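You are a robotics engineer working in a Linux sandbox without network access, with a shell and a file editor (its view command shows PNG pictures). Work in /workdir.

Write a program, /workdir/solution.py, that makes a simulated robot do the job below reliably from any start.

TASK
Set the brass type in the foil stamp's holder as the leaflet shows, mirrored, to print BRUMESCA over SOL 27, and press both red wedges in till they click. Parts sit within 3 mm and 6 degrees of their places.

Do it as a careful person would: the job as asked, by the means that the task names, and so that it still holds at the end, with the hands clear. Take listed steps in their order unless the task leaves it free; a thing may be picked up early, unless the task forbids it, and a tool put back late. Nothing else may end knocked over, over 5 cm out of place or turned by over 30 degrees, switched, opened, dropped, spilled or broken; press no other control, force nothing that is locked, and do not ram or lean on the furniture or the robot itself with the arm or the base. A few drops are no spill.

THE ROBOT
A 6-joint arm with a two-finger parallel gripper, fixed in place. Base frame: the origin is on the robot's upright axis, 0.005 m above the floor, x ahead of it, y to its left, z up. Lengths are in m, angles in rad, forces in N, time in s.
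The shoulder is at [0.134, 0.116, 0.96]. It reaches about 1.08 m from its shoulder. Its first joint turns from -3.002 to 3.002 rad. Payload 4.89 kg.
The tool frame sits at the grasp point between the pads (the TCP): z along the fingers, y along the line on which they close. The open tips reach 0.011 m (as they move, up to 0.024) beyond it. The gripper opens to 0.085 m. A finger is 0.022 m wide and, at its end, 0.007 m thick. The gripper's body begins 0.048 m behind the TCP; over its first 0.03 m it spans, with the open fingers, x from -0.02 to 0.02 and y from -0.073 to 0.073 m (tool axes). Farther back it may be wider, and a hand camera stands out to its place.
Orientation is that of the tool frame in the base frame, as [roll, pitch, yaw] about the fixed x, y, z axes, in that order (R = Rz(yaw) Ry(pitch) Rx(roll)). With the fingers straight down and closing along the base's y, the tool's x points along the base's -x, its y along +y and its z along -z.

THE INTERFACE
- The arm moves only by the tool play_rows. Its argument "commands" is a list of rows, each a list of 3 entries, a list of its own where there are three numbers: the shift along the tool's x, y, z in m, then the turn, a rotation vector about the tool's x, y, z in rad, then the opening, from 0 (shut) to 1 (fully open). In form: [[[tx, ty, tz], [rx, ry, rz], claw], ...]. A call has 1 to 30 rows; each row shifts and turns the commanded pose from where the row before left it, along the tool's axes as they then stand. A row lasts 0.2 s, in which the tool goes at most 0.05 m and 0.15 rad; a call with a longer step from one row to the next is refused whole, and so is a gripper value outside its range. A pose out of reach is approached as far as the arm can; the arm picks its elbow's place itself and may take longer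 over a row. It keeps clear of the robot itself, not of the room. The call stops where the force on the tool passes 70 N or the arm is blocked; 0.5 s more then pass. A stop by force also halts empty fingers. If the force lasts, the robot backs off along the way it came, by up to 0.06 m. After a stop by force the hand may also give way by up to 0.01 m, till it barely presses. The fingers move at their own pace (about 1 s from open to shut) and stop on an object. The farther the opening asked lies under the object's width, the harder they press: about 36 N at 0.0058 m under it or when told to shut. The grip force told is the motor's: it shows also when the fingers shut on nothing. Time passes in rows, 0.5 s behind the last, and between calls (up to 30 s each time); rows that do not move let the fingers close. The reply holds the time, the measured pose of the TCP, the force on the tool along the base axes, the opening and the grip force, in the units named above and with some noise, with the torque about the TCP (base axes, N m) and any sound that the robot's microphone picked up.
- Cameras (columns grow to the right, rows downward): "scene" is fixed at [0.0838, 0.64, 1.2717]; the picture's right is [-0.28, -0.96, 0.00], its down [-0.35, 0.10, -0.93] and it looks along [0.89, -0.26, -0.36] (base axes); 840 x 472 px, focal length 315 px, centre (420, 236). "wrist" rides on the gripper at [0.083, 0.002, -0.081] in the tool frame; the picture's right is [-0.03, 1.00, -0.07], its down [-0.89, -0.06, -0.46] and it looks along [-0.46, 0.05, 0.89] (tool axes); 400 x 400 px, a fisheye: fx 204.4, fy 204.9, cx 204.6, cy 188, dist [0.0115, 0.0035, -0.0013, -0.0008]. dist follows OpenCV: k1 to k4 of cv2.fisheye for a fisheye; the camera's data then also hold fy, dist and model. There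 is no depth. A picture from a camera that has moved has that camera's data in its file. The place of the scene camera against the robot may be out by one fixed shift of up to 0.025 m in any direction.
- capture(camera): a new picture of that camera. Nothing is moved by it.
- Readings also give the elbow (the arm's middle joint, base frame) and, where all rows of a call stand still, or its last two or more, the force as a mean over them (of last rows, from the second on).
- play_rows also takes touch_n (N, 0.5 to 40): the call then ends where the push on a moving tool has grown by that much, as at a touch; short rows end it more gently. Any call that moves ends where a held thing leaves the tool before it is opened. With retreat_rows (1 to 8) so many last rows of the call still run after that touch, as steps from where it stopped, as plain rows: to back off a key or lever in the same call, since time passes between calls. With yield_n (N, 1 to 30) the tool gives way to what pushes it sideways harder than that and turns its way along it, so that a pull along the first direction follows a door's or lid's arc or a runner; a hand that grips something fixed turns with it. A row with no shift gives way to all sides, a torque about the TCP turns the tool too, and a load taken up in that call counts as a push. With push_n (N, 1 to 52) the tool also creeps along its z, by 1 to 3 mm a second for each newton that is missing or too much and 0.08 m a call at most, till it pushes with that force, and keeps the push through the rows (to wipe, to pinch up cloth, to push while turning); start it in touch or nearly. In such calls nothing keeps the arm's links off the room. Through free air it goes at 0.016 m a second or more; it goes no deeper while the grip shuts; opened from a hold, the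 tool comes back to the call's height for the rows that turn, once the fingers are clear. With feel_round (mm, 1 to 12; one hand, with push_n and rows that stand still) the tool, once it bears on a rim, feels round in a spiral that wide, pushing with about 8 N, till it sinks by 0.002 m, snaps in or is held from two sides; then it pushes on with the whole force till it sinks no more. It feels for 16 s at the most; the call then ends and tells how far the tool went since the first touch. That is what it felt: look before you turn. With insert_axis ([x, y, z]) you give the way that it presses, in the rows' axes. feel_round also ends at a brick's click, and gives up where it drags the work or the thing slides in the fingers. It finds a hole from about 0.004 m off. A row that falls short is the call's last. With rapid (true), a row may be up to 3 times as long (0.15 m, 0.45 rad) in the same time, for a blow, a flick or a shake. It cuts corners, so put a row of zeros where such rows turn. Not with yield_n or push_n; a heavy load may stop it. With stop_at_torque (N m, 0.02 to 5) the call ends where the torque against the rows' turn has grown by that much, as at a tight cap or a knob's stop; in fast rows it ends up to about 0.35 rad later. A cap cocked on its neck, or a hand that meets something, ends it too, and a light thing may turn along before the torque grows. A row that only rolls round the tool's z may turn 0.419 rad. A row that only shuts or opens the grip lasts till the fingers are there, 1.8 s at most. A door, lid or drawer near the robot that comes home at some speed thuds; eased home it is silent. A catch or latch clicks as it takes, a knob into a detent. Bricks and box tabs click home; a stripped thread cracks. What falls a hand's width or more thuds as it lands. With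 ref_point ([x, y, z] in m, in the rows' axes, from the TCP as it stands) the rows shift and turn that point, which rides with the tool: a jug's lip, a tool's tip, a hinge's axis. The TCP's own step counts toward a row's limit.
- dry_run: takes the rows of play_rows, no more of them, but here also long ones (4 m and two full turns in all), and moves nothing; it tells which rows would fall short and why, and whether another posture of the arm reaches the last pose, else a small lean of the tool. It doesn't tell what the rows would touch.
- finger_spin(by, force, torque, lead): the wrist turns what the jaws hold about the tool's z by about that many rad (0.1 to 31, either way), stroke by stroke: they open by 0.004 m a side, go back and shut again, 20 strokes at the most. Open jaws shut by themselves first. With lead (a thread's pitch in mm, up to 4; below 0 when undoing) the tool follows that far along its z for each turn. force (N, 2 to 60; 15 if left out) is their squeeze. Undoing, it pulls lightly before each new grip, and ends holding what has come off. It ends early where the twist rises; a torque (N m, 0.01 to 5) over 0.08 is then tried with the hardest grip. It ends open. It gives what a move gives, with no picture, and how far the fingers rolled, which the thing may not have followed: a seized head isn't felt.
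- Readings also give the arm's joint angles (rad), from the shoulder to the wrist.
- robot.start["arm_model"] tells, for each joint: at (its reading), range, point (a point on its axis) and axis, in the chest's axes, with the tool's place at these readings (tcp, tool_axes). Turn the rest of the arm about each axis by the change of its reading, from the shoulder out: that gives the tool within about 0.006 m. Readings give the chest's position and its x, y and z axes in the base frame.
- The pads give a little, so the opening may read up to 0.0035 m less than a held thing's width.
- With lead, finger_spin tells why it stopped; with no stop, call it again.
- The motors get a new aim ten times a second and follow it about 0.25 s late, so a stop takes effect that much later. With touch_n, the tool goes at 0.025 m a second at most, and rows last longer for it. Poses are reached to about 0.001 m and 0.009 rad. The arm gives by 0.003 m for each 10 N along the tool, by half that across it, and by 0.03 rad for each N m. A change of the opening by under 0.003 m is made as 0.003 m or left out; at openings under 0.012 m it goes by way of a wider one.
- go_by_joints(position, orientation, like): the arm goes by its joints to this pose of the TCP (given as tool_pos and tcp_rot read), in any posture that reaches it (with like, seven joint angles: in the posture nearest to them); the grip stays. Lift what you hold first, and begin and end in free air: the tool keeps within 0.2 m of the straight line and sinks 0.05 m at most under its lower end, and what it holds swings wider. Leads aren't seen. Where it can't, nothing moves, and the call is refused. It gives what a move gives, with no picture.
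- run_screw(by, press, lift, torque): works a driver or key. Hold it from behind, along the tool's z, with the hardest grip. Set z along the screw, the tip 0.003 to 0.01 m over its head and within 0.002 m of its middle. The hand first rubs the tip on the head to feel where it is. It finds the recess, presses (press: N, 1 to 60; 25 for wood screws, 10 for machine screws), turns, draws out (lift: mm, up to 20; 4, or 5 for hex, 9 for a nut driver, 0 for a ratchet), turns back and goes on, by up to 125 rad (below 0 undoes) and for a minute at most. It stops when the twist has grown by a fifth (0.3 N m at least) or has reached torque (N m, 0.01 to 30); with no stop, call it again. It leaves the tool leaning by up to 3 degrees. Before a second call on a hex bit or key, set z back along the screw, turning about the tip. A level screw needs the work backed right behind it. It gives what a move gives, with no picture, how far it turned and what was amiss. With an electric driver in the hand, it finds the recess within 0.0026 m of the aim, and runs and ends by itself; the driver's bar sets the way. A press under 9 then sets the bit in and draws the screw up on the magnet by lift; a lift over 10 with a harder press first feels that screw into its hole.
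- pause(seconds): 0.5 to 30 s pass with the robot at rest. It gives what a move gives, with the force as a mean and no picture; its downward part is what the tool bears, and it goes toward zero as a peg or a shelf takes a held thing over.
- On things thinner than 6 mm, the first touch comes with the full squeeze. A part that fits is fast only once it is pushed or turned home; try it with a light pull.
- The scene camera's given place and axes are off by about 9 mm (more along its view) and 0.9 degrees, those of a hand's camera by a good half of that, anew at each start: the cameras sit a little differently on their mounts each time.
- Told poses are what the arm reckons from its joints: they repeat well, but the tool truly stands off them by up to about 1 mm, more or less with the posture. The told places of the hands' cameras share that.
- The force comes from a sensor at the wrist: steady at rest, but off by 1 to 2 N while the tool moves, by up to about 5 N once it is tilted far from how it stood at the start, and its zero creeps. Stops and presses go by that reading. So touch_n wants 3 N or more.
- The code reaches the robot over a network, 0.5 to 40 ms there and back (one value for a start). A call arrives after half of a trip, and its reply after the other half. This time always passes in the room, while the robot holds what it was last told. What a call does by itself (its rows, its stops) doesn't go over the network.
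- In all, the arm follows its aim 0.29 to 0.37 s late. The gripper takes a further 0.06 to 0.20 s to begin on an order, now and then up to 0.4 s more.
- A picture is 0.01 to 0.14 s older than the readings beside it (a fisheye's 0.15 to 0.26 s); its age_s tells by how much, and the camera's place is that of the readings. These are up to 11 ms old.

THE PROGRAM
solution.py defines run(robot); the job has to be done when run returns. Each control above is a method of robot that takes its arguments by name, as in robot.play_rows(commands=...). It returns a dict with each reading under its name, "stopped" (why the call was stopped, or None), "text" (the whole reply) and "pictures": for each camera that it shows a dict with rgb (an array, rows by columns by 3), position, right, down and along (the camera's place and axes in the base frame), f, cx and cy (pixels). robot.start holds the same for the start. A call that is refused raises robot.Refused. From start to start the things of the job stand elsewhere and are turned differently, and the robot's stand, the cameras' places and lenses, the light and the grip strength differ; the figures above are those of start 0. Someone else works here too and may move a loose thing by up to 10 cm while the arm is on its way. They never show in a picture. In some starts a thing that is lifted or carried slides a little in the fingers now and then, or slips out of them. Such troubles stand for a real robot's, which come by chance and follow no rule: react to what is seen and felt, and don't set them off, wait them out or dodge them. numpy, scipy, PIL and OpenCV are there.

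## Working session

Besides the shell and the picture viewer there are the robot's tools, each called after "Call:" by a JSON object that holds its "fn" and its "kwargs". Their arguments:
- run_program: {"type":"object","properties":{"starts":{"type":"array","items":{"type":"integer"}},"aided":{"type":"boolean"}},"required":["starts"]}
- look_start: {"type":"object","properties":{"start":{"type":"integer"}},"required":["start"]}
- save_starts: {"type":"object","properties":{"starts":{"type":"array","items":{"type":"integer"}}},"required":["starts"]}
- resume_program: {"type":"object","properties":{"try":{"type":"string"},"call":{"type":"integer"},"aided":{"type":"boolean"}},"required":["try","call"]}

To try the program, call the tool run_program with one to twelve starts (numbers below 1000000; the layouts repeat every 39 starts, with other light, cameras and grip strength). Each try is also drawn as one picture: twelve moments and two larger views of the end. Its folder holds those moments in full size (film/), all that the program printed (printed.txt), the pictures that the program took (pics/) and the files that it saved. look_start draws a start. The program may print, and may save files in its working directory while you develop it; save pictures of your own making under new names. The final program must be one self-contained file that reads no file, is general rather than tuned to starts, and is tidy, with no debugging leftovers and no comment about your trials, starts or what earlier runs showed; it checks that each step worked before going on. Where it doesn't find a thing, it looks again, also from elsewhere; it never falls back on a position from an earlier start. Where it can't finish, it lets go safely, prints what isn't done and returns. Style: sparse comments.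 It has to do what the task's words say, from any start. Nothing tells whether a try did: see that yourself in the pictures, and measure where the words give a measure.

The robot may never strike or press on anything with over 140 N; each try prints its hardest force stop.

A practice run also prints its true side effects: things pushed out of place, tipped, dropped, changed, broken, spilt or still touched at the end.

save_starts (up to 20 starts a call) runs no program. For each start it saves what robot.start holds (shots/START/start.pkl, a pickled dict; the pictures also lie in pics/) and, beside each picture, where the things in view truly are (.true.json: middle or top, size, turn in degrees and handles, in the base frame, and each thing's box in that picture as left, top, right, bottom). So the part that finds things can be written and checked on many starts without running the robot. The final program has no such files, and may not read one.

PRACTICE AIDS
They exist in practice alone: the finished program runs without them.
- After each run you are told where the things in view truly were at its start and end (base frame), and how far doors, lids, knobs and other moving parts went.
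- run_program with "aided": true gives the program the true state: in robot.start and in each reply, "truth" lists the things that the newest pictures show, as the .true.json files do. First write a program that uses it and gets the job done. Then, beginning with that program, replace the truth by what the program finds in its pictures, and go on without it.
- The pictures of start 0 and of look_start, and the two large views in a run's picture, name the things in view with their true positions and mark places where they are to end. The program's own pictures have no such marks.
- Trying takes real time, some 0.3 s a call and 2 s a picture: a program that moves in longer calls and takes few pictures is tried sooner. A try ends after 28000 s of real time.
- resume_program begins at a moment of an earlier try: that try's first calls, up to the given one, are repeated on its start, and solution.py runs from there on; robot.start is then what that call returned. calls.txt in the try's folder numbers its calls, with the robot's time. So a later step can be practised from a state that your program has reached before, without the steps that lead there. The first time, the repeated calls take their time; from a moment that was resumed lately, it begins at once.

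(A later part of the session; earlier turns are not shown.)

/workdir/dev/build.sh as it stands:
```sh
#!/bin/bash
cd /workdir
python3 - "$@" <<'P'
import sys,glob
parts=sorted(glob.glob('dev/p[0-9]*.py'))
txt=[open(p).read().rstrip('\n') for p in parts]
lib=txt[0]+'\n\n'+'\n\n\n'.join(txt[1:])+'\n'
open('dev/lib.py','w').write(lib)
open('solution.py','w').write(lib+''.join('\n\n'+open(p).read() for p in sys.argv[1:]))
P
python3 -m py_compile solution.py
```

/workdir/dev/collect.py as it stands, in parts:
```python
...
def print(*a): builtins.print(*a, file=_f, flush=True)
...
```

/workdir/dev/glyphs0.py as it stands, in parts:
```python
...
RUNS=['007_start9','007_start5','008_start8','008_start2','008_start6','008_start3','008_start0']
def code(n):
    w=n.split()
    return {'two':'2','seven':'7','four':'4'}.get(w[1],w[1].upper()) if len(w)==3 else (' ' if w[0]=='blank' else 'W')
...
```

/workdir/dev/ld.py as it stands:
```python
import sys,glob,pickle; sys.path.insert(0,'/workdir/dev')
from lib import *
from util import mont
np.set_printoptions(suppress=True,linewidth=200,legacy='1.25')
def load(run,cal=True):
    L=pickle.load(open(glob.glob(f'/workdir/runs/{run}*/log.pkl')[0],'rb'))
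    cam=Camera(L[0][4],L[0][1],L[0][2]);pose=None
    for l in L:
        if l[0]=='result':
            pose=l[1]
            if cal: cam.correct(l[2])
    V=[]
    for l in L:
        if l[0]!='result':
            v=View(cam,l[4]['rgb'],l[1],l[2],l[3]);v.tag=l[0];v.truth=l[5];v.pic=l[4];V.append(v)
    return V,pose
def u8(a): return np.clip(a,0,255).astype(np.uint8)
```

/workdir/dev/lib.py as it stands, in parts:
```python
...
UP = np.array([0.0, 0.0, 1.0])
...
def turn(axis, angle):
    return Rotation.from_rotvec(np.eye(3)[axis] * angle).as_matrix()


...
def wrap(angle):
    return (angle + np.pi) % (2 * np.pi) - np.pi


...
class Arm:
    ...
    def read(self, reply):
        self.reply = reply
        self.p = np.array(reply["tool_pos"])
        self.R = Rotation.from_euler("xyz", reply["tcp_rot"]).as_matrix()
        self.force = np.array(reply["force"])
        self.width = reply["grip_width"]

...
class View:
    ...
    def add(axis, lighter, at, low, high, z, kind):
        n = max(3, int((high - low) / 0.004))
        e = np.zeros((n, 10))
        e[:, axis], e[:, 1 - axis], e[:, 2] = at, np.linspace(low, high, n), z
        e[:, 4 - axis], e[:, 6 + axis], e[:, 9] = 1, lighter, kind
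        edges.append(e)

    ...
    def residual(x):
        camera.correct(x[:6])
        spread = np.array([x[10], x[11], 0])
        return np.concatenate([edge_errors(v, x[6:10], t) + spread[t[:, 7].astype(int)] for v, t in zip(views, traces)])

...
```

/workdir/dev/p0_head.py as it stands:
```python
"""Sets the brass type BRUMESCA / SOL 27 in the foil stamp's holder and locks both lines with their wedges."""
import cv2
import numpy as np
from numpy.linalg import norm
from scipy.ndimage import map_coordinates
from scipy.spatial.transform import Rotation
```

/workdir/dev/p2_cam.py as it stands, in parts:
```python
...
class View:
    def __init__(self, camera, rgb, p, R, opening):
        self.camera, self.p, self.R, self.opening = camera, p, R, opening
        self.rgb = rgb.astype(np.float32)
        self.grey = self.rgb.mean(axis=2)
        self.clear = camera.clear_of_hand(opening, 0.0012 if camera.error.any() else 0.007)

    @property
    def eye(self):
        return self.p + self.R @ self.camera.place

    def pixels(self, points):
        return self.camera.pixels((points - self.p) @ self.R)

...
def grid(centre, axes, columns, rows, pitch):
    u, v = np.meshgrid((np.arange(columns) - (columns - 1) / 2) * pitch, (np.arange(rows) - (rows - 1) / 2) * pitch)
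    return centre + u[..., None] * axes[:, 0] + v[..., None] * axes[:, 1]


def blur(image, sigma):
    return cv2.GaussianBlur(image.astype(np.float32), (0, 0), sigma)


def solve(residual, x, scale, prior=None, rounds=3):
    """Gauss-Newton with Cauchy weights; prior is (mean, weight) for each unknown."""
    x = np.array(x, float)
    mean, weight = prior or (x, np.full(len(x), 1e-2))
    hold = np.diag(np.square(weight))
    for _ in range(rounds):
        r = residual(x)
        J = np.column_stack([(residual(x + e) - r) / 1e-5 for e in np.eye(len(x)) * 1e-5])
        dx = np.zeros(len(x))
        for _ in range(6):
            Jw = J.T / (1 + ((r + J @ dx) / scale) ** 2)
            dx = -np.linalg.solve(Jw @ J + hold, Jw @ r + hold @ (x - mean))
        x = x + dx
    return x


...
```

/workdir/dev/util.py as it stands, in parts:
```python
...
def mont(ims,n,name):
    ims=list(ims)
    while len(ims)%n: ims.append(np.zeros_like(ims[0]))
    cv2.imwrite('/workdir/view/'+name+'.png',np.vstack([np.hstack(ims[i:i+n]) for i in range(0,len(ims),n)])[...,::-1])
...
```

View /workdir/view/a.png

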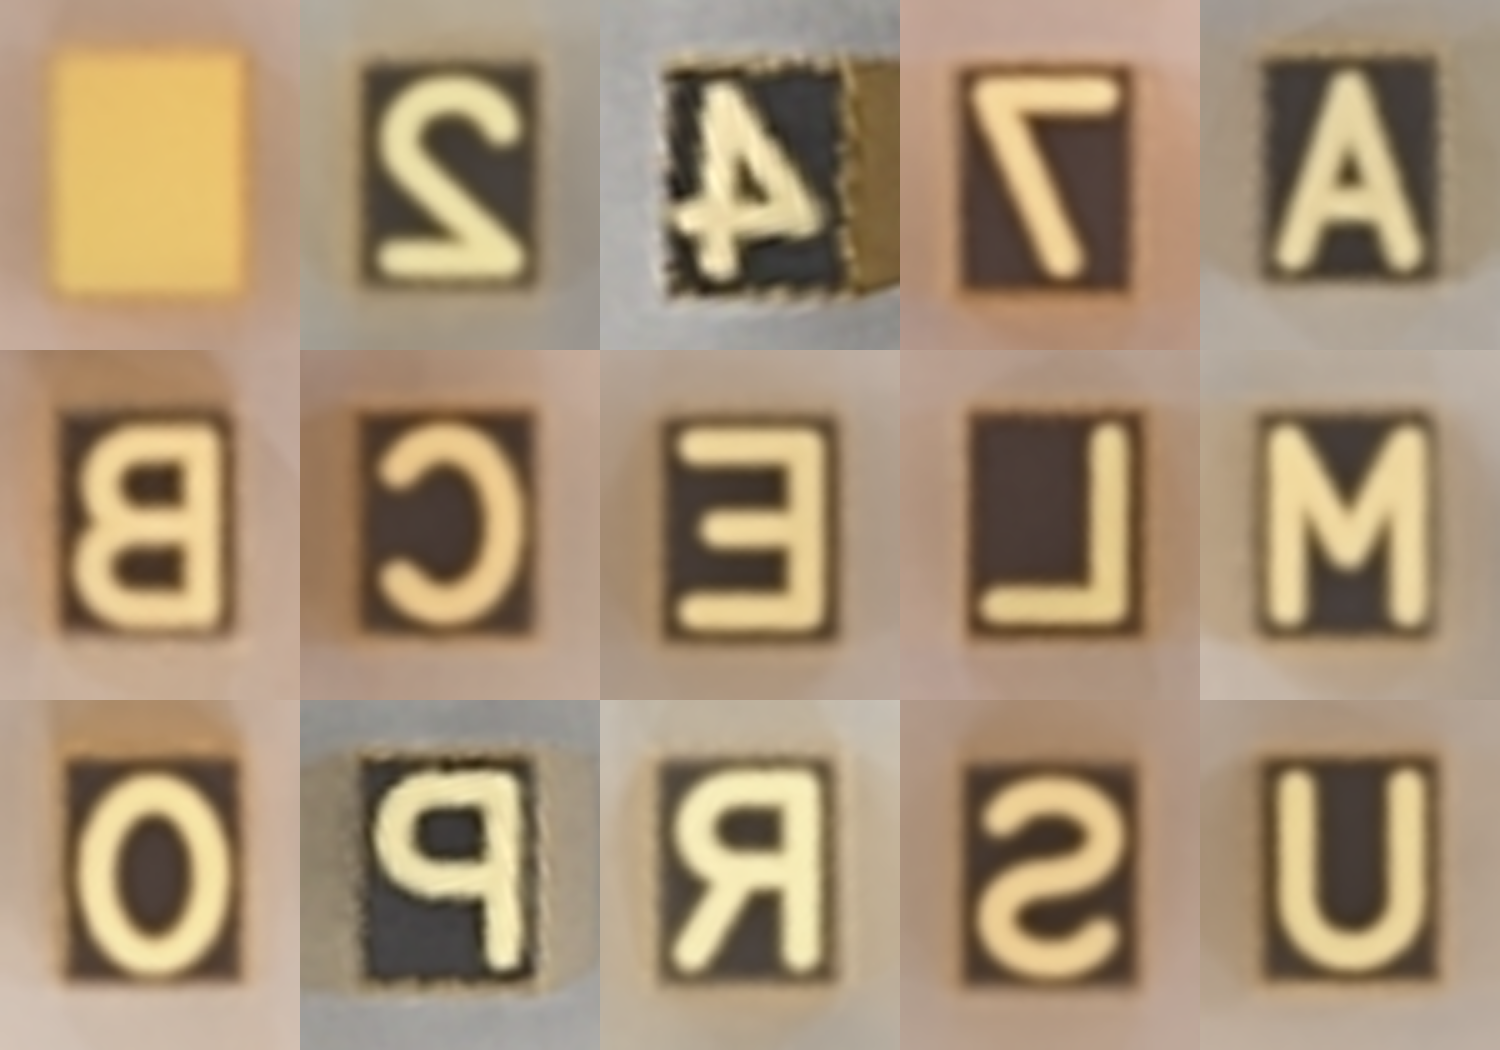

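```bash
cd /workdir; cat > dev/p4_type.py <<'E'
def arc(x, y, rx, ry, start, end):
    return [(x + rx * np.cos(a), y + ry * np.sin(a)) for a in np.radians(np.linspace(start, end, 25))]


# Strokes in mm as they print; the faces carry them mirrored. P and 4 are the spare sorts.
STROKES = {
    "A": [[(-4.5, -6.7), (0, 6.7), (4.5, -6.7)], [(-3.2, -3), (3.2, -3)]],
    "B": [[(-4.5, -6.7), (-4.5, 6.7)] + arc(0.4, 3.3, 3.3, 3.4, 90, -90) + [(-4.5, -0.1)]
          + arc(0.9, -3.4, 3.5, 3.3, 90, -90) + [(-4.5, -6.7)]],
    "C": [arc(0.3, 0, 4.8, 6.7, 41, 319)],
    "E": [[(4.4, 6.7), (-4.5, 6.7), (-4.5, -6.7), (4.4, -6.7)], [(-4.5, 0), (2.6, 0)]],
    "L": [[(-4.5, 6.7), (-4.5, -6.7), (4.5, -6.7)]],
    "M": [[(-4.9, -6.7), (-4.9, 6.7), (0, -2.1), (4.9, 6.7), (4.9, -6.7)]],
    "O": [arc(0, 0, 4.6, 6.7, 0, 360)],
    "P": [[(-4.5, -6.7), (-4.5, 6.7)] + arc(0.7, 3.1, 3.7, 3.6, 90, -90) + [(-4.5, -0.5)]],
    "R": [[(-4.5, -6.7), (-4.5, 6.7)] + arc(0.8, 3.35, 3.5, 3.35, 90, -90) + [(-4.5, 0)], [(0.4, 0), (4.5, -6.7)]],
    "S": [arc(0, 3.35, 4.3, 3.35, 20, 270) + arc(0, -3.35, 4.3, 3.35, 90, -160)],
    "U": [[(-4.5, 6.7)] + arc(0, -2.3, 4.5, 4.4, 180, 360) + [(4.5, 6.7)]],
    "2": [arc(0, 2.8, 4.3, 3.9, 165, -40) + [(-4.5, -6.7), (4.5, -6.7)]],
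    "4": [[(2.8, -6.7), (2.8, 6.7), (-4.5, -3.2), (5.0, -3.2)]],
    "7": [[(-4.5, 6.7), (4.5, 6.7), (-1.4, -6.7)]],
}
FACE_PITCH = 0.0006


@lru_cache(maxsize=None)
def face_image(sort, softness):
    """A face at 10 px per mm in a square of 32 mm, blurred by softness mm."""
    image = np.full((321, 321), 150, np.uint8)
    image[68:253, 87:234] = 0
    for stroke in STROKES[sort]:
        cv2.polylines(image, [np.int32(np.round(np.array(stroke) * [-10, 10] + 160))], False, 255, 28)
    return blur(image, 10 * softness)


def face_shade(sort, softness, points):
    return cv2.remap(face_image(sort, softness), (points[..., :2] * 1e4 + 160).astype(np.float32), None,
                     cv2.INTER_LINEAR, borderMode=cv2.BORDER_REPLICATE)


def unit(values):
    values = values - values.mean()
    return values / (norm(values) + 1e-6)


@lru_cache(maxsize=None)
def face_bank(softness):
    yaws = np.radians(np.arange(0, 360, 10))
    areas = np.zeros((len(yaws), 41 * 41), np.float32)
    patterns = np.zeros((len(STROKES),) + areas.shape, np.float32)
    for j, yaw in enumerate(yaws):
        q = grid(np.zeros(3), turn(2, -yaw), 41, 41, FACE_PITCH)
        inside = ((abs(q[..., 0]) < 0.008) & (abs(q[..., 1]) < 0.01)).ravel()
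        areas[j] = inside
        for i, sort in enumerate(STROKES):
            patterns[i, j, inside] = unit(face_shade(sort, softness, q).ravel()[inside])
    return yaws, areas, patterns


def softness_at(view, point):
    d = view.eye - point
    return float(np.clip(round(4 * norm(d) ** 1.5 / abs(d[2]) ** 0.5 / 0.25) * 0.25, 0.5, 1.25))


def fit_face(view, sort, place, x):
    """Moves a face, posed by place(x) as middle and axes, till it matches best: x and the correlation."""
    flat = grid(np.zeros(3), np.eye(3), 32, 40, 0.0005)

    def sample(x):
        middle, axes = place(x)
        return view.sample(view.warm, middle + flat @ axes.T)

    seen = sample(x)[1]
    if seen.mean() < 0.6:
        return x, 0.0
    pattern = unit(face_shade(sort, softness_at(view, place(x)[0]), flat)[seen])
    x = solve(lambda x: unit(sample(x)[0][seen]) - pattern, x, 1.0, rounds=4, step=1e-4)
    return x, float(unit(sample(x)[0][seen]) @ pattern)


def read_face(view, near, shifts=10):
    """Reads a level face around a point: correlation, sort, middle and yaw for the likeliest sorts, best first."""
    n = 41 + 2 * shifts
    points = grid(near, np.eye(3), n, n, FACE_PITCH)
    image = view.sample(view.warm, points)[0]
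    windows = np.lib.stride_tricks.sliding_window_view(image - image.mean(), (41, 41)).reshape(-1, 41 * 41).T
    yaws, areas, patterns = face_bank(softness_at(view, near))
    count = areas.sum(axis=1)[:, None]
    spread = np.sqrt(np.maximum(areas @ windows ** 2 - (areas @ windows) ** 2 / count, 0) + 16 * count)
    scores = (patterns.reshape(-1, 41 * 41) @ windows).reshape(len(STROKES), len(yaws), -1) / spread
    peaks = scores.max(axis=2)
    peaks[(peaks < np.roll(peaks, 1, axis=1)) | (peaks < np.roll(peaks, -1, axis=1))] = 0
    middles = points[20:-20, 20:-20].reshape(-1, 3)
    readings = []
    for i, j in zip(*np.unravel_index(np.argsort(-peaks, axis=None)[:4], peaks.shape)):
        sort = list(STROKES)[i]
        x, score = fit_face(view, sort, lambda x: (np.array([x[0], x[1], near[2]]), turn(2, 100 * x[2])),
                            np.array([*middles[scores[i, j].argmax(), :2], yaws[j] / 100]))
        readings.append((score, sort, np.array([x[0], x[1], near[2]]), 100 * x[2]))
    return sorted(readings, key=lambda r: -r[0])
E
python3 - <<'E'
p='dev/p0_head.py';s=open(p).read()
s=s.replace("import cv2","from functools import cached_property, lru_cache\nfrom itertools import product\n\nimport cv2");open(p,'w').write(s)
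p='dev/p2_cam.py';s=open(p).read()
s=s.replace("prior=None, rounds=3):","prior=None, rounds=3, step=1e-5):").replace("(residual(x + e) - r) / 1e-5 for e in np.eye(len(x)) * 1e-5","(residual(x + e) - residual(x - e)) / (2 * step) for e in np.eye(len(x)) * step")
s=s.replace('''        self.grey = self.rgb.mean(axis=2)
''','''        self.grey = self.rgb.mean(axis=2)
        self.warm = self.rgb[..., :2].mean(axis=2)
''')
s=s.replace('''    def pixels(self, points):
        return self.camera.pixels((points''','''    @cached_property
    def tints(self):
        """How much yellower and how much redder than the bench each pixel is."""
        values = self.grey[self.clear]
        bench = np.median(self.rgb[self.clear & (self.grey >= np.percentile(values, 50))], axis=0)
        r, g, b = np.moveaxis(np.log((blur(self.rgb, 0.6) + 8) / (bench + 8)), 2, 0)
        return g - b, r - g

    def pixels(self, points):
        return self.camera.pixels((points''')
open(p,'w').write(s)
E
dev/build.sh; cat > /tmp/a.py <<'E'
from glyphs0 import *
import time
rows=[];ims=[];t0=time.time()
for r in RUNS:
    V,pose=load(r);T=pose[2];done=set()
    for v in V:
        if v.tag not in('close','calib','over'): continue
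        for t in v.truth:
            k=code(t['name'])
            c=np.array([*t['centre'][:2],T+0.024]);d=v.eye-c
            if v.tag=='close' and norm(d)<0.16 and k in ' WL' and k not in done and 'leaf' not in t['name']:
                done.add(k);u=v.pixels(c-0.012*UP).astype(int);y,rd=v.tints
                cr=lambda a:cv2.resize(u8(cv2.getRectSubPix(a.astype(np.float32),(72,72),(int(u[0]),int(u[1])))),None,fx=2,fy=2)
                ims.append((k,np.vstack([cr(v.rgb),np.dstack([cr(y*200+40)]*3),np.dstack([cr(rd*200+40)]*3)])))
            if 'slug' not in t['name'] or k==' ': continue
            if norm(d)>(0.35 if v.tag=='over' else 0.16) or d[2]/norm(d)<0.65: continue
            if not v.sample(v.grey,grid(c,np.eye(3),3,3,0.011))[1].all(): continue
            R=read_face(v,c+np.r_[np.random.randn(2)*0.002,0])
            e=wrap(R[0][3]-np.radians(t['yaw']))
            if k in 'SO': e=wrap(2*e)/2
            o=[x for x in R[1:] if x[1]!=R[0][1] or (R[0][1] not in 'SO' and abs(wrap(x[3]-R[0][3]))>.5)]
            dd=(R[0][2]-c)[:2]*1000
            rows.append((v.tag=='over',R[0][0],R[0][0]-o[0][0],R[0][1]==k and abs(e)<.3,dd@d[:2]/d[2]/max((norm(d[:2])/d[2])**2,.1),np.degrees(e),norm(dd)))
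            if not rows[-1][3] or R[0][0]<0.8 or rows[-1][2]<0.04: print(r,v.tag,k,[(round(x[0],2),x[1]) for x in R],round(norm(d),2),round(d[2]/norm(d),2))
rows=np.array(rows);print((time.time()-t0)/len(rows))
for o in (0,1): print(o,(rows[:,0]==o).sum());print(np.percentile(rows[rows[:,0]==o],[0,5,50,95,100],axis=0).round(2))
ims.sort(key=lambda x:x[0])
mont([i[1] for i in ims],11,'a')
E
./py /tmp/a.py
```

```text
007_start9 over L [(0.87, 'L'), (0.87, 'L'), (0.82, 'L'), (0.74, 'P')] 0.31 0.74
007_start9 close L [(0.8, 'L'), (0.78, 'L'), (0.64, '7'), (0.59, 'P')] 0.14 0.81
007_start5 over B [(0.89, 'B'), (0.85, 'B'), (0.73, 'S'), (0.73, 'S')] 0.25 0.92
007_start5 over L [(0.9, 'L'), (0.85, 'L'), (0.76, '7'), (0.71, 'P')] 0.31 0.74
007_start5 over S [(0.68, 'S'), (0.68, 'S'), (0.64, 'L'), (0.6, 'R')] 0.33 0.71
007_start5 close R [(0.78, 'R'), (0.63, 'B'), (0.6, 'P'), (0.56, 'U')] 0.15 0.81
007_start5 close O [(0.77, 'O'), (0.77, 'O'), (0.65, 'C'), (0.61, 'C')] 0.16 0.76
007_start5 close R [(0.8, 'R'), (0.64, 'P'), (0.56, 'P'), (0.55, 'E')] 0.15 0.8
007_start5 close S [(0.78, 'S'), (0.78, 'S'), (0.63, 'B'), (0.62, 'E')] 0.15 0.78
008_start8 calib B [(0.83, 'B'), (0.79, 'B'), (0.71, 'S'), (0.71, 'S')] 0.16 0.85
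008_start8 over B [(0.73, 'L'), (0.65, 'B'), (0.6, '7'), (0.57, 'L')] 0.32 0.72
008_start8 over S [(0.73, 'S'), (0.73, 'S'), (0.64, 'E'), (0.58, 'P')] 0.29 0.78
008_start8 over A [(0.77, 'A'), (0.73, '4'), (0.72, 'L'), (0.65, 'P')] 0.31 0.74
008_start8 over O [(0.79, 'O'), (0.79, 'O'), (0.65, 'C'), (0.61, 'P')] 0.28 0.82
008_start8 over R [(0.78, 'P'), (0.67, 'P'), (0.64, 'L'), (0.63, '7')] 0.33 0.7
008_start8 over O [(0.69, 'O'), (0.69, 'O'), (0.65, 'U'), (0.65, '7')] 0.34 0.68
008_start8 over L [(0.89, 'L'), (0.88, 'L'), (0.8, '7'), (0.74, 'P')] 0.28 0.83
008_start8 over B [(0.71, 'B'), (0.69, 'P'), (0.6, 'L'), (0.56, '7')] 0.34 0.67
008_start8 close R [(0.75, 'R'), (0.65, 'P'), (0.55, 'U'), (0.52, 'B')] 0.13 0.85
008_start8 close R [(0.73, 'R'), (0.6, 'P'), (0.58, 'B'), (0.57, 'B')] 0.15 0.75
008_start8 close B [(0.74, 'B'), (0.57, 'P'), (0.56, 'P'), (0.54, 'E')] 0.15 0.74
008_start8 close C [(0.76, 'C'), (0.66, 'L'), (0.63, 'L'), (0.59, 'P')] 0.15 0.78
008_start8 close B [(0.8, 'B'), (0.75, 'B'), (0.69, 'S'), (0.69, 'S')] 0.14 0.83
008_start8 close L [(0.8, 'L'), (0.8, 'L'), (0.65, '7'), (0.64, 'P')] 0.14 0.79
008_start8 close O [(0.71, 'O'), (0.71, 'O'), (0.62, 'C'), (0.59, 'L')] 0.15 0.77
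008_start8 close S [(0.7, 'S'), (0.7, 'S'), (0.57, 'L'), (0.55, 'L')] 0.16 0.73
008_start2 over C [(0.78, 'C'), (0.71, '7'), (0.67, 'P'), (0.65, '2')] 0.34 0.67
008_start2 over O [(0.78, 'O'), (0.78, 'O'), (0.66, 'C'), (0.65, '7')] 0.29 0.77
008_start2 over R [(0.76, 'R'), (0.62, 'P'), (0.62, 'E'), (0.61, 'B')] 0.32 0.7
008_start2 close R [(0.72, 'R'), (0.6, 'P'), (0.59, 'E'), (0.56, 'P')] 0.14 0.77
008_start2 close A [(0.8, 'A'), (0.71, '4'), (0.6, 'P'), (0.59, 'A')] 0.15 0.74
008_start2 close B [(0.74, 'B'), (0.55, 'L'), (0.54, 'R'), (0.53, 'E')] 0.14 0.78
008_start2 close S [(0.78, 'S'), (0.78, 'S'), (0.62, 'B'), (0.53, 'E')] 0.14 0.79
008_start2 close U [(0.79, 'U'), (0.7, '7'), (0.66, '2'), (0.61, 'U')] 0.16 0.72
008_start2 close S [(0.75, 'S'), (0.75, 'S'), (0.6, 'L'), (0.59, 'B')] 0.15 0.76
008_start2 close S [(0.76, 'S'), (0.76, 'S'), (0.64, 'B'), (0.61, 'E')] 0.16 0.7
008_start6 over S [(0.67, 'S'), (0.67, 'S'), (0.58, 'E'), (0.57, 'P')] 0.33 0.68
008_start6 over S [(0.75, 'S'), (0.75, 'S'), (0.63, 'B'), (0.59, 'E')] 0.32 0.69
008_start6 over L [(0.89, 'L'), (0.8, 'L'), (0.74, 'P'), (0.71, 'P')] 0.33 0.67
008_start6 close S [(0.76, 'S'), (0.76, 'S'), (0.6, 'B'), (0.59, 'L')] 0.13 0.83
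008_start6 close O [(0.77, 'O'), (0.77, 'O'), (0.63, 'C'), (0.62, 'U')] 0.15 0.72
008_start6 close S [(0.79, 'S'), (0.79, 'S'), (0.63, 'B'), (0.58, 'E')] 0.15 0.72
008_start6 close A [(0.78, 'A'), (0.62, '4'), (0.62, 'A'), (0.58, 'M')] 0.14 0.75
008_start6 close E [(0.69, 'E'), (0.6, 'L'), (0.59, 'B'), (0.58, 'E')] 0.14 0.77
008_start6 close O [(0.75, 'O'), (0.75, 'O'), (0.62, 'C'), (0.59, 'C')] 0.15 0.73
008_start6 close O [(0.73, 'O'), (0.73, 'O'), (0.59, 'U'), (0.59, 'U')] 0.15 0.71
008_start6 close 7 [(0.8, '7'), (0.79, '7'), (0.64, 'L'), (0.58, 'L')] 0.14 0.77
008_start3 calib B [(0.85, 'B'), (0.78, 'B'), (0.7, 'S'), (0.7, 'S')] 0.15 0.85
008_start3 calib U [(0.74, 'U'), (0.67, '7'), (0.63, '2'), (0.63, 'L')] 0.16 0.76
008_start3 over E [(0.76, 'E'), (0.7, 'L'), (0.69, 'L'), (0.68, 'L')] 0.26 0.87
008_start3 over A [(0.79, 'A'), (0.72, 'L'), (0.71, 'L'), (0.68, '7')] 0.26 0.86
008_start3 over S [(0.76, 'L'), (0.75, 'L'), (0.69, 'P'), (0.62, 'P')] 0.33 0.68
008_start3 over 2 [(0.71, 'L'), (0.69, 'L'), (0.65, 'P'), (0.62, '2')] 0.34 0.66
008_start3 over B [(0.68, 'L'), (0.66, 'P'), (0.65, '7'), (0.63, 'B')] 0.27 0.84
008_start3 over M [(0.82, 'L'), (0.72, 'P'), (0.67, 'E'), (0.65, 'P')] 0.35 0.65
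008_start3 over E [(0.83, 'L'), (0.77, 'E'), (0.69, 'P'), (0.66, '7')] 0.26 0.86
008_start3 over S [(0.72, 'L'), (0.69, 'S'), (0.69, 'S'), (0.67, 'L')] 0.26 0.88
008_start3 over C [(0.79, 'L'), (0.79, 'L'), (0.68, 'P'), (0.65, 'P')] 0.32 0.71
008_start3 over A [(0.82, 'L'), (0.72, '7'), (0.7, 'A'), (0.7, 'A')] 0.29 0.77
008_start3 over O [(0.77, 'L'), (0.63, 'M'), (0.63, '7'), (0.62, 'P')] 0.3 0.75
008_start3 over B [(0.78, 'B'), (0.71, 'P'), (0.62, 'P'), (0.61, 'L')] 0.25 0.9
008_start3 over S [(0.78, 'S'), (0.78, 'S'), (0.62, 'L'), (0.61, 'E')] 0.25 0.91
008_start3 over S [(0.79, 'L'), (0.76, 'L'), (0.72, 'P'), (0.65, 'L')] 0.32 0.71
008_start3 over 2 [(0.78, 'L'), (0.71, '4'), (0.71, 'A'), (0.68, 'M')] 0.32 0.7
008_start3 over 7 [(0.87, 'L'), (0.83, '7'), (0.77, 'L'), (0.7, 'M')] 0.32 0.71
008_start3 close R [(0.65, 'R'), (0.62, 'L'), (0.53, 'L'), (0.53, 'B')] 0.15 0.76
008_start3 close B [(0.84, 'B'), (0.84, 'B'), (0.77, 'S'), (0.77, 'S')] 0.13 0.87
008_start3 close B [(0.47, '2'), (0.46, '2'), (0.46, 'L'), (0.46, 'E')] 0.16 0.71
008_start3 close R [(0.78, 'R'), (0.65, 'P'), (0.63, 'E'), (0.56, 'P')] 0.15 0.75
008_start3 close O [(0.72, 'O'), (0.72, 'O'), (0.61, 'U'), (0.6, 'L')] 0.16 0.7
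008_start3 close U [(0.8, 'U'), (0.68, '7'), (0.62, 'L'), (0.61, '2')] 0.14 0.79
008_start3 close S [(0.79, 'S'), (0.79, 'S'), (0.6, 'B'), (0.56, 'L')] 0.13 0.85
008_start3 close 2 [(0.79, '2'), (0.63, 'L'), (0.6, 'P'), (0.57, '7')] 0.14 0.79
008_start3 close S [(0.67, 'S'), (0.67, 'S'), (0.6, 'L'), (0.57, 'E')] 0.15 0.73
008_start0 over B [(0.69, 'B'), (0.64, 'B'), (0.62, 'P'), (0.62, 'R')] 0.28 0.77
008_start0 over E [(0.75, 'E'), (0.69, 'L'), (0.67, 'P'), (0.65, 'L')] 0.33 0.66
008_start0 over S [(0.79, 'S'), (0.79, 'S'), (0.64, 'L'), (0.63, 'P')] 0.27 0.81
008_start0 over B [(0.73, 'B'), (0.67, 'P'), (0.65, 'L'), (0.64, '7')] 0.3 0.73
008_start0 over R [(0.7, 'R'), (0.61, 'L'), (0.6, 'B'), (0.59, 'E')] 0.27 0.79
008_start0 over C [(0.82, 'L'), (0.81, 'C'), (0.73, '7'), (0.7, 'P')] 0.29 0.75
008_start0 over O [(0.68, 'L'), (0.64, 'O'), (0.64, 'O'), (0.63, 'L')] 0.31 0.7
008_start0 over S [(0.75, 'L'), (0.72, 'P'), (0.68, 'L'), (0.67, 'P')] 0.32 0.68
008_start0 close 7 [(0.8, '7'), (0.7, '7'), (0.64, 'L'), (0.62, 'L')] 0.14 0.71
008_start0 close 7 [(0.76, '7'), (0.61, '7'), (0.61, 'L'), (0.52, '2')] 0.12 0.84
008_start0 close U [(0.8, 'U'), (0.59, '2'), (0.55, 'U'), (0.53, 'O')] 0.12 0.87
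008_start0 close U [(0.48, 'P'), (0.46, '7'), (0.45, 'L'), (0.43, 'L')] 0.11 0.96
008_start0 close 7 [(0.79, '7'), (0.73, '7'), (0.58, 'L'), (0.57, 'L')] 0.12 0.81
008_start0 close 7 [(0.75, '7'), (0.63, '7'), (0.59, 'L'), (0.58, '7')] 0.13 0.79
008_start0 close O [(0.73, 'O'), (0.73, 'O'), (0.63, 'C'), (0.63, 'C')] 0.12 0.84
008_start0 close R [(0.77, 'R'), (0.64, 'P'), (0.54, 'B'), (0.51, 'L')] 0.12 0.87
008_start0 close A [(0.71, 'A'), (0.57, '7'), (0.54, 'L'), (0.53, 'L')] 0.14 0.75
008_start0 close R [(0.74, 'R'), (0.61, 'P'), (0.59, 'P'), (0.59, 'P')] 0.13 0.8
008_start0 close E [(0.66, 'E'), (0.59, 'L'), (0.58, 'L'), (0.58, 'L')] 0.13 0.77
008_start0 close A [(0.69, 'A'), (0.68, '4'), (0.64, 'L'), (0.59, '7')] 0.15 0.69
008_start0 close B [(0.79, 'B'), (0.76, 'B'), (0.7, 'S'), (0.7, 'S')] 0.12 0.87
008_start0 close L [(0.8, 'L'), (0.69, 'L'), (0.65, 'L'), (0.51, 'L')] 0.13 0.79
008_start0 close S [(0.79, 'S'), (0.79, 'S'), (0.59, 'B'), (0.5, '7')] 0.13 0.8
0.052236762422365905
0 269
[[   0.      0.47    0.      0.     -9.79 -131.81    0.03]
 [   0.      0.73    0.07    1.     -0.85   -1.99    0.19]
 [   0.      0.88    0.19    1.      0.64   -0.16    0.82]
 [   0.      0.96    0.28    1.      2.71    1.31    2.29]
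 [   0.      0.98    0.37    1.      6.15  179.56    4.99]]
1 150
[[   1.      0.67    0.      0.    -11.3  -179.45    0.04]
 [   1.      0.71    0.03    0.     -2.61  -62.12    0.25]
 [   1.      0.88    0.17    1.      0.65   -0.33    1.14]
 [   1.      0.97    0.28    1.      3.66    9.99    7.89]
 [   1.      0.98    0.31    1.     10.57  179.89   13.38]]
```

View /workdir/view/a.png

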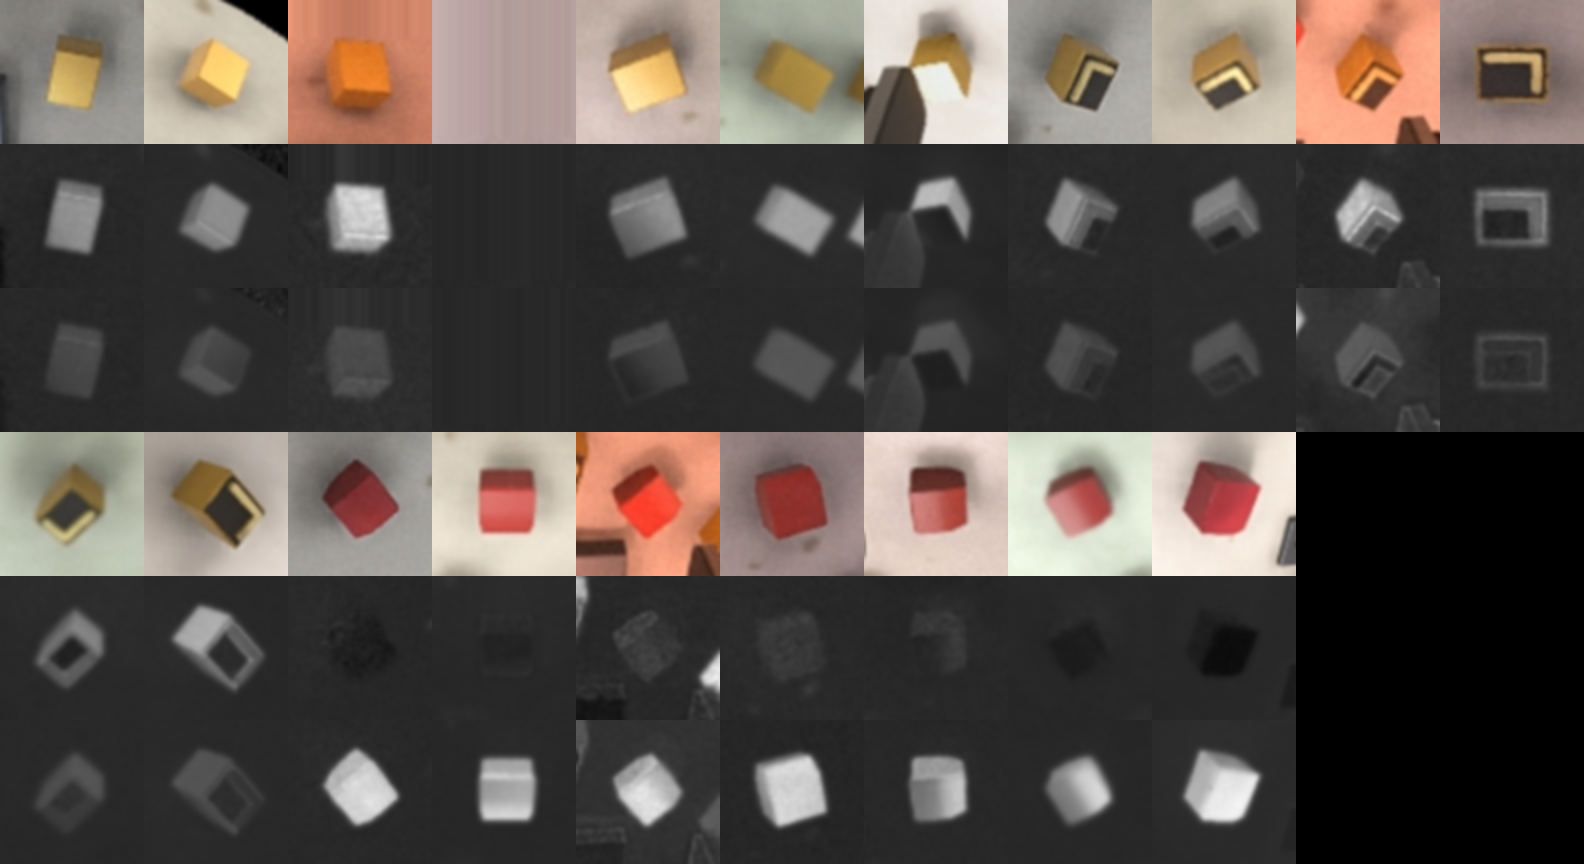

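```bash
cd /workdir && ls . dev && cat dev/p0_head.py dev/p1_arm.py dev/p2_cam.py
```

```text
.:
__pycache__
dev
pics
py
runs
shots
solution.py
start0
view

dev:
base0.py
build.sh
collect.py
find0.py
fitgeom.py
glyphs0.py
ld.py
lib.py
p0_head.py
p1_arm.py
p2_cam.py
p3_holder.py
p4_type.py
util.py
"""Sets the brass type BRUMESCA / SOL 27 in the foil stamp's holder and locks both lines with their wedges."""
from functools import cached_property, lru_cache
from itertools import product

import cv2
import numpy as np
from numpy.linalg import norm
from scipy.ndimage import map_coordinates
from scipy.spatial.transform import Rotation
UP = np.array([0.0, 0.0, 1.0])
FULL_OPEN = 0.085


class Trouble(Exception):
    pass


def turn(axis, angle):
    return Rotation.from_rotvec(np.eye(3)[axis] * angle).as_matrix()


def spin(vector):
    return Rotation.from_rotvec(vector).as_matrix()


def rotvec(R):
    return Rotation.from_matrix(R).as_rotvec()


def wrap(angle):
    return (angle + np.pi) % (2 * np.pi) - np.pi


def heading(v):
    return np.arctan2(v[1], v[0])


def pointing(yaw, lean=0.0):
    """Fingers down, the camera's side towards yaw; a positive lean raises the camera."""
    return turn(2, yaw) @ np.diag([1.0, -1.0, -1.0]) @ turn(1, lean)


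def tip_reach(opening):
    return np.interp(opening, [0, 0.02, 0.04, 0.06, 0.085], [0.0236, 0.0232, 0.0215, 0.018, 0.011])


class Arm:
    """Keeps the commanded pose (aim) beside the measured one and turns goals into rows."""

    def __init__(self, robot):
        self.robot = robot
        start = robot.start
        model = start["arm_model"]
        point, axis = np.array(model["point"]), np.array(model["axis"])
        self.shoulder = np.array(start["chest position"]) + point[0]
        self.offset = (point[6] - point[0]) @ axis[1]
        self.span = sum(norm(np.cross(point[b] - point[a], axis[1])) for a, b in ((1, 3), (3, 4)))
        self.wrist_link = abs((point[6] - point[4]) @ axis[5])
        self.hand_link = abs((np.array(model["tcp"]) - point[5]) @ axis[6])
        self.read(start)
        self.opening = min(self.width, FULL_OPEN)
        self.aim_p, self.aim_R = self.p, self.R

    def read(self, reply):
        self.reply = reply
        self.p = np.array(reply["tool_pos"])
        self.R = Rotation.from_euler("xyz", reply["tcp_rot"]).as_matrix()
        self.force = np.array(reply["force"])
        self.width = reply["grip_width"]

    def posture(self, p, R):
        """Base turn, the wrist's distance out, TCP height, and the three wrist angles."""
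        c = p - self.hand_link * R[:, 2] - self.shoulder
        out = np.sqrt(max(c[0] ** 2 + c[1] ** 2 - self.offset ** 2, 1e-6))
        base = heading(c) - np.arctan2(self.offset, out)
        pitch, side, roll = Rotation.from_matrix(turn(2, -base) @ R @ np.diag([-1.0, 1.0, -1.0])).as_euler("YXZ")
        return np.array([base, out - self.wrist_link * np.cos(pitch), p[2], pitch, side, roll])

    def pose(self, posture):
        base, out, height, pitch, side, roll = posture
        R = turn(2, base) @ Rotation.from_euler("YXZ", [pitch, side, roll]).as_matrix() @ np.diag([-1.0, 1.0, -1.0])
        p = self.shoulder + turn(2, base) @ [out + self.wrist_link * np.cos(pitch), self.offset, 0]
        p = p + self.hand_link * R[:, 2]
        return np.array([p[0], p[1], height]), R

    def reaches(self, p, R):
        _, out, _, pitch, side, roll = self.posture(p, R)
        rise = p[2] - self.hand_link * R[2, 2] + self.wrist_link * np.sin(pitch) - self.shoulder[2]
        return 0.16 < np.hypot(out, rise) < self.span - 0.005 and abs(roll) < 2.95 and abs(side) < 1.25

    def path(self, goal, start=None, step=0.04):
        a = self.posture(*(start or (self.aim_p, self.aim_R)))
        b = self.posture(*goal)
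        probe = [self.pose(a + (b - a) * t) for t in np.linspace(0, 1, 7)]
        rows = 6 * max(max(norm(q[0] - p[0]) / step, norm(rotvec(p[1].T @ q[1])) / 0.135)
                       for p, q in zip(probe, probe[1:]))
        n = max(1, int(np.ceil(rows - 1e-6)))
        return [self.pose(a + (b - a) * (i + 1) / n) for i in range(n)]

    def play(self, poses, **options):
        """Follows the poses; True if the call was stopped on the way."""
        for first in range(0, len(poses), 30):
            chain = [(self.aim_p, self.aim_R)] + poses[first:first + 30]
            rows = [[(Ra.T @ (pb - pa)).tolist(), rotvec(Ra.T @ Rb).tolist(), float(self.opening / FULL_OPEN)]
                    for (pa, Ra), (pb, Rb) in zip(chain, chain[1:])]
            self.read(self.robot.play_rows(commands=rows, **options))
            self.aim_p, self.aim_R = chain[-1]
            if self.reply["stopped"]:
                self.aim_p, self.aim_R = self.stop_pose(chain)
                return True
        return False

    def stop_pose(self, chain):
        if "row's line" not in self.reply["stopped"]:
            return self.p, self.R
        options = []
        for (pa, Ra), (pb, Rb) in zip(chain, chain[1:]):
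            t = np.clip((self.p - pa) @ (pb - pa) / (norm(pb - pa) ** 2 + 1e-12), 0, 1)
            options.append((pa + t * (pb - pa), Ra @ spin(t * rotvec(Ra.T @ Rb))))
        return min(options, key=lambda o: norm(o[0] - self.p) + 0.1 * norm(rotvec(o[1].T @ self.R)))

    def go(self, p, R=None, step=0.04, rest=0, **options):
        goal = (np.array(p, float), self.aim_R if R is None else R)
        return self.play(self.path(goal, step=step) + [goal] * rest, **options)

    def shift(self, by, **options):
        return self.go(self.aim_p + by, **options)

    def grip(self, opening, rest=0):
        self.opening = opening
        self.play([(self.aim_p, self.aim_R)] * (1 + rest))
class Camera:
    """The hand camera's lens and its place in the tool frame."""

    def __init__(self, picture, p, R):
        self.f = np.array([picture["f"], picture["fy"]])
        self.centre = np.array([picture["cx"], picture["cy"]])
        self.dist = np.array(picture["dist"])
        axes = np.column_stack([picture["right"], picture["down"], picture["along"]])
        self.told = R.T @ (picture["position"] - p), spin(rotvec(R.T @ axes))
        self.correct(np.zeros(6))
        rows, columns = picture["rgb"].shape[:2]
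        xy = (np.dstack(np.meshgrid(np.arange(columns), np.arange(rows))) - self.centre) / self.f
        radius = norm(xy, axis=2) + 1e-9
        angle = radius
        for _ in range(8):
            angle = radius / self.stretch(np.minimum(angle, 1.3))
        self.rays = np.dstack([xy * (np.sin(angle) / radius)[..., None], np.cos(angle)])
        lit = cv2.medianBlur(picture["rgb"].max(axis=2), 5) > 30
        self.field = angle < np.percentile(angle[lit], 99.5) - 0.02

    def correct(self, error):
        self.error = error
        self.place, self.axes = self.told[0] + error[:3], spin(error[3:]) @ self.told[1]

    def stretch(self, angle):
        return 1 + angle ** 2 * np.polyval(self.dist[::-1], angle ** 2)

    def pixels(self, tool_points):
        q = (tool_points - self.place) @ self.axes
        radius = np.hypot(q[..., 0], q[..., 1]) + 1e-12
        angle = np.minimum(np.arctan2(radius, q[..., 2]), 1.6)
        return self.centre + self.f * q[..., :2] * (angle * self.stretch(angle) / radius)[..., None]

    def clear_of_hand(self, opening, margin):
        d = self.rays @ self.axes.T
        clear = self.field.copy()
        tip = tip_reach(opening)
        for x in np.linspace(-0.0115, 0.0115, 7):
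            q = self.place + d * ((x - self.place[0]) / np.minimum(d[..., 0], -1e-6))[..., None]
            y, back = abs(q[..., 1]) - opening / 2, tip + margin - q[..., 2]
            clear &= ~((back > 0) & (y > -margin) & (y < 0.008 + 0.15 * back + margin))
        return clear & ~((back > 0.034) & (y > -margin - 0.6 * (back - 0.034))) & (q[..., 2] > margin - 0.046)


class View:
    def __init__(self, camera, rgb, p, R, opening):
        self.camera, self.p, self.R, self.opening = camera, p, R, opening
        self.rgb = rgb.astype(np.float32)
        self.grey = self.rgb.mean(axis=2)
        self.warm = self.rgb[..., :2].mean(axis=2)
        self.clear = camera.clear_of_hand(opening, 0.0012 if camera.error.any() else 0.007)

    @property
    def eye(self):
        return self.p + self.R @ self.camera.place

    @cached_property
    def tints(self):
        """How much yellower and how much redder than the bench each pixel is."""
        values = self.grey[self.clear]
        bench = np.median(self.rgb[self.clear & (self.grey >= np.percentile(values, 50))], axis=0)
        r, g, b = np.moveaxis(np.log((blur(self.rgb, 0.6) + 8) / (bench + 8)), 2, 0)
        return g - b, r - g

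    def pixels(self, points):
        return self.camera.pixels((points - self.p) @ self.R)

    def sample(self, image, points):
        """The image's values at a grid of points, and which of them are in view."""
        uv = self.pixels(points).astype(np.float32)
        seen = cv2.remap(self.clear.astype(np.uint8), uv, None, cv2.INTER_NEAREST) > 0
        return cv2.remap(image, uv, None, cv2.INTER_CUBIC), seen

    def on_level(self, column, row, height):
        d = self.camera.rays[row, column] @ (self.R @ self.camera.axes).T
        return self.eye + d * ((height - self.eye[2]) / np.minimum(d[..., 2], -1e-3))[..., None]


def grid(centre, axes, columns, rows, pitch):
    u, v = np.meshgrid((np.arange(columns) - (columns - 1) / 2) * pitch, (np.arange(rows) - (rows - 1) / 2) * pitch)
    return centre + u[..., None] * axes[:, 0] + v[..., None] * axes[:, 1]


def blur(image, sigma):
    return cv2.GaussianBlur(image.astype(np.float32), (0, 0), sigma)


def solve(residual, x, scale, prior=None, rounds=3, step=1e-5):
    """Gauss-Newton with Cauchy weights; prior is (mean, weight) for each unknown."""
    x = np.array(x, float)
    mean, weight = prior or (x, np.full(len(x), 1e-2))
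    hold = np.diag(np.square(weight))
    for _ in range(rounds):
        r = residual(x)
        J = np.column_stack([(residual(x + e) - residual(x - e)) / (2 * step) for e in np.eye(len(x)) * step])
        dx = np.zeros(len(x))
        for _ in range(6):
            Jw = J.T / (1 + ((r + J @ dx) / scale) ** 2)
            dx = -np.linalg.solve(Jw @ J + hold, Jw @ r + hold @ (x - mean))
        x = x + dx
    return x


def find_edges(view, image, points, along, towards, reach, contrast):
    """For each model point, the nearby pixel where the image rises most in the given direction."""
    uv = view.pixels(points)
    t = view.pixels(points + along * 1e-4) - uv
    n = np.column_stack([t[:, 1], -t[:, 0]]) / (norm(t, axis=1)[:, None] + 1e-12)
    n *= np.sign(np.sum(n * (view.pixels(points + towards * 1e-4) - uv), axis=1))[:, None]
    steps = np.arange(-reach - 0.75, reach + 0.76, 0.25)
    line = (uv[:, None] + n[:, None] * steps[:, None]).astype(np.float32)
    profile = map_coordinates(image, [line[..., 1], line[..., 0]], order=3)
    rise = profile[:, 4:] - profile[:, :-4]
    i, k = np.arange(len(uv)), rise[:, 1:-1].argmax(axis=1) + 1
    a, b, c = rise[i, k - 1], rise[i, k], rise[i, k + 1]
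    offset = steps[k + 2] + 0.25 * np.clip(0.5 * (a - c) / np.minimum(a - 2 * b + c, -1e-9), -1, 1)
    seen = cv2.remap(view.clear.astype(np.uint8), line, None, cv2.INTER_NEAREST).all(axis=1)
    return uv + n * offset[:, None], n, seen & (b > contrast) & (b >= a) & (b >= c), seen
```

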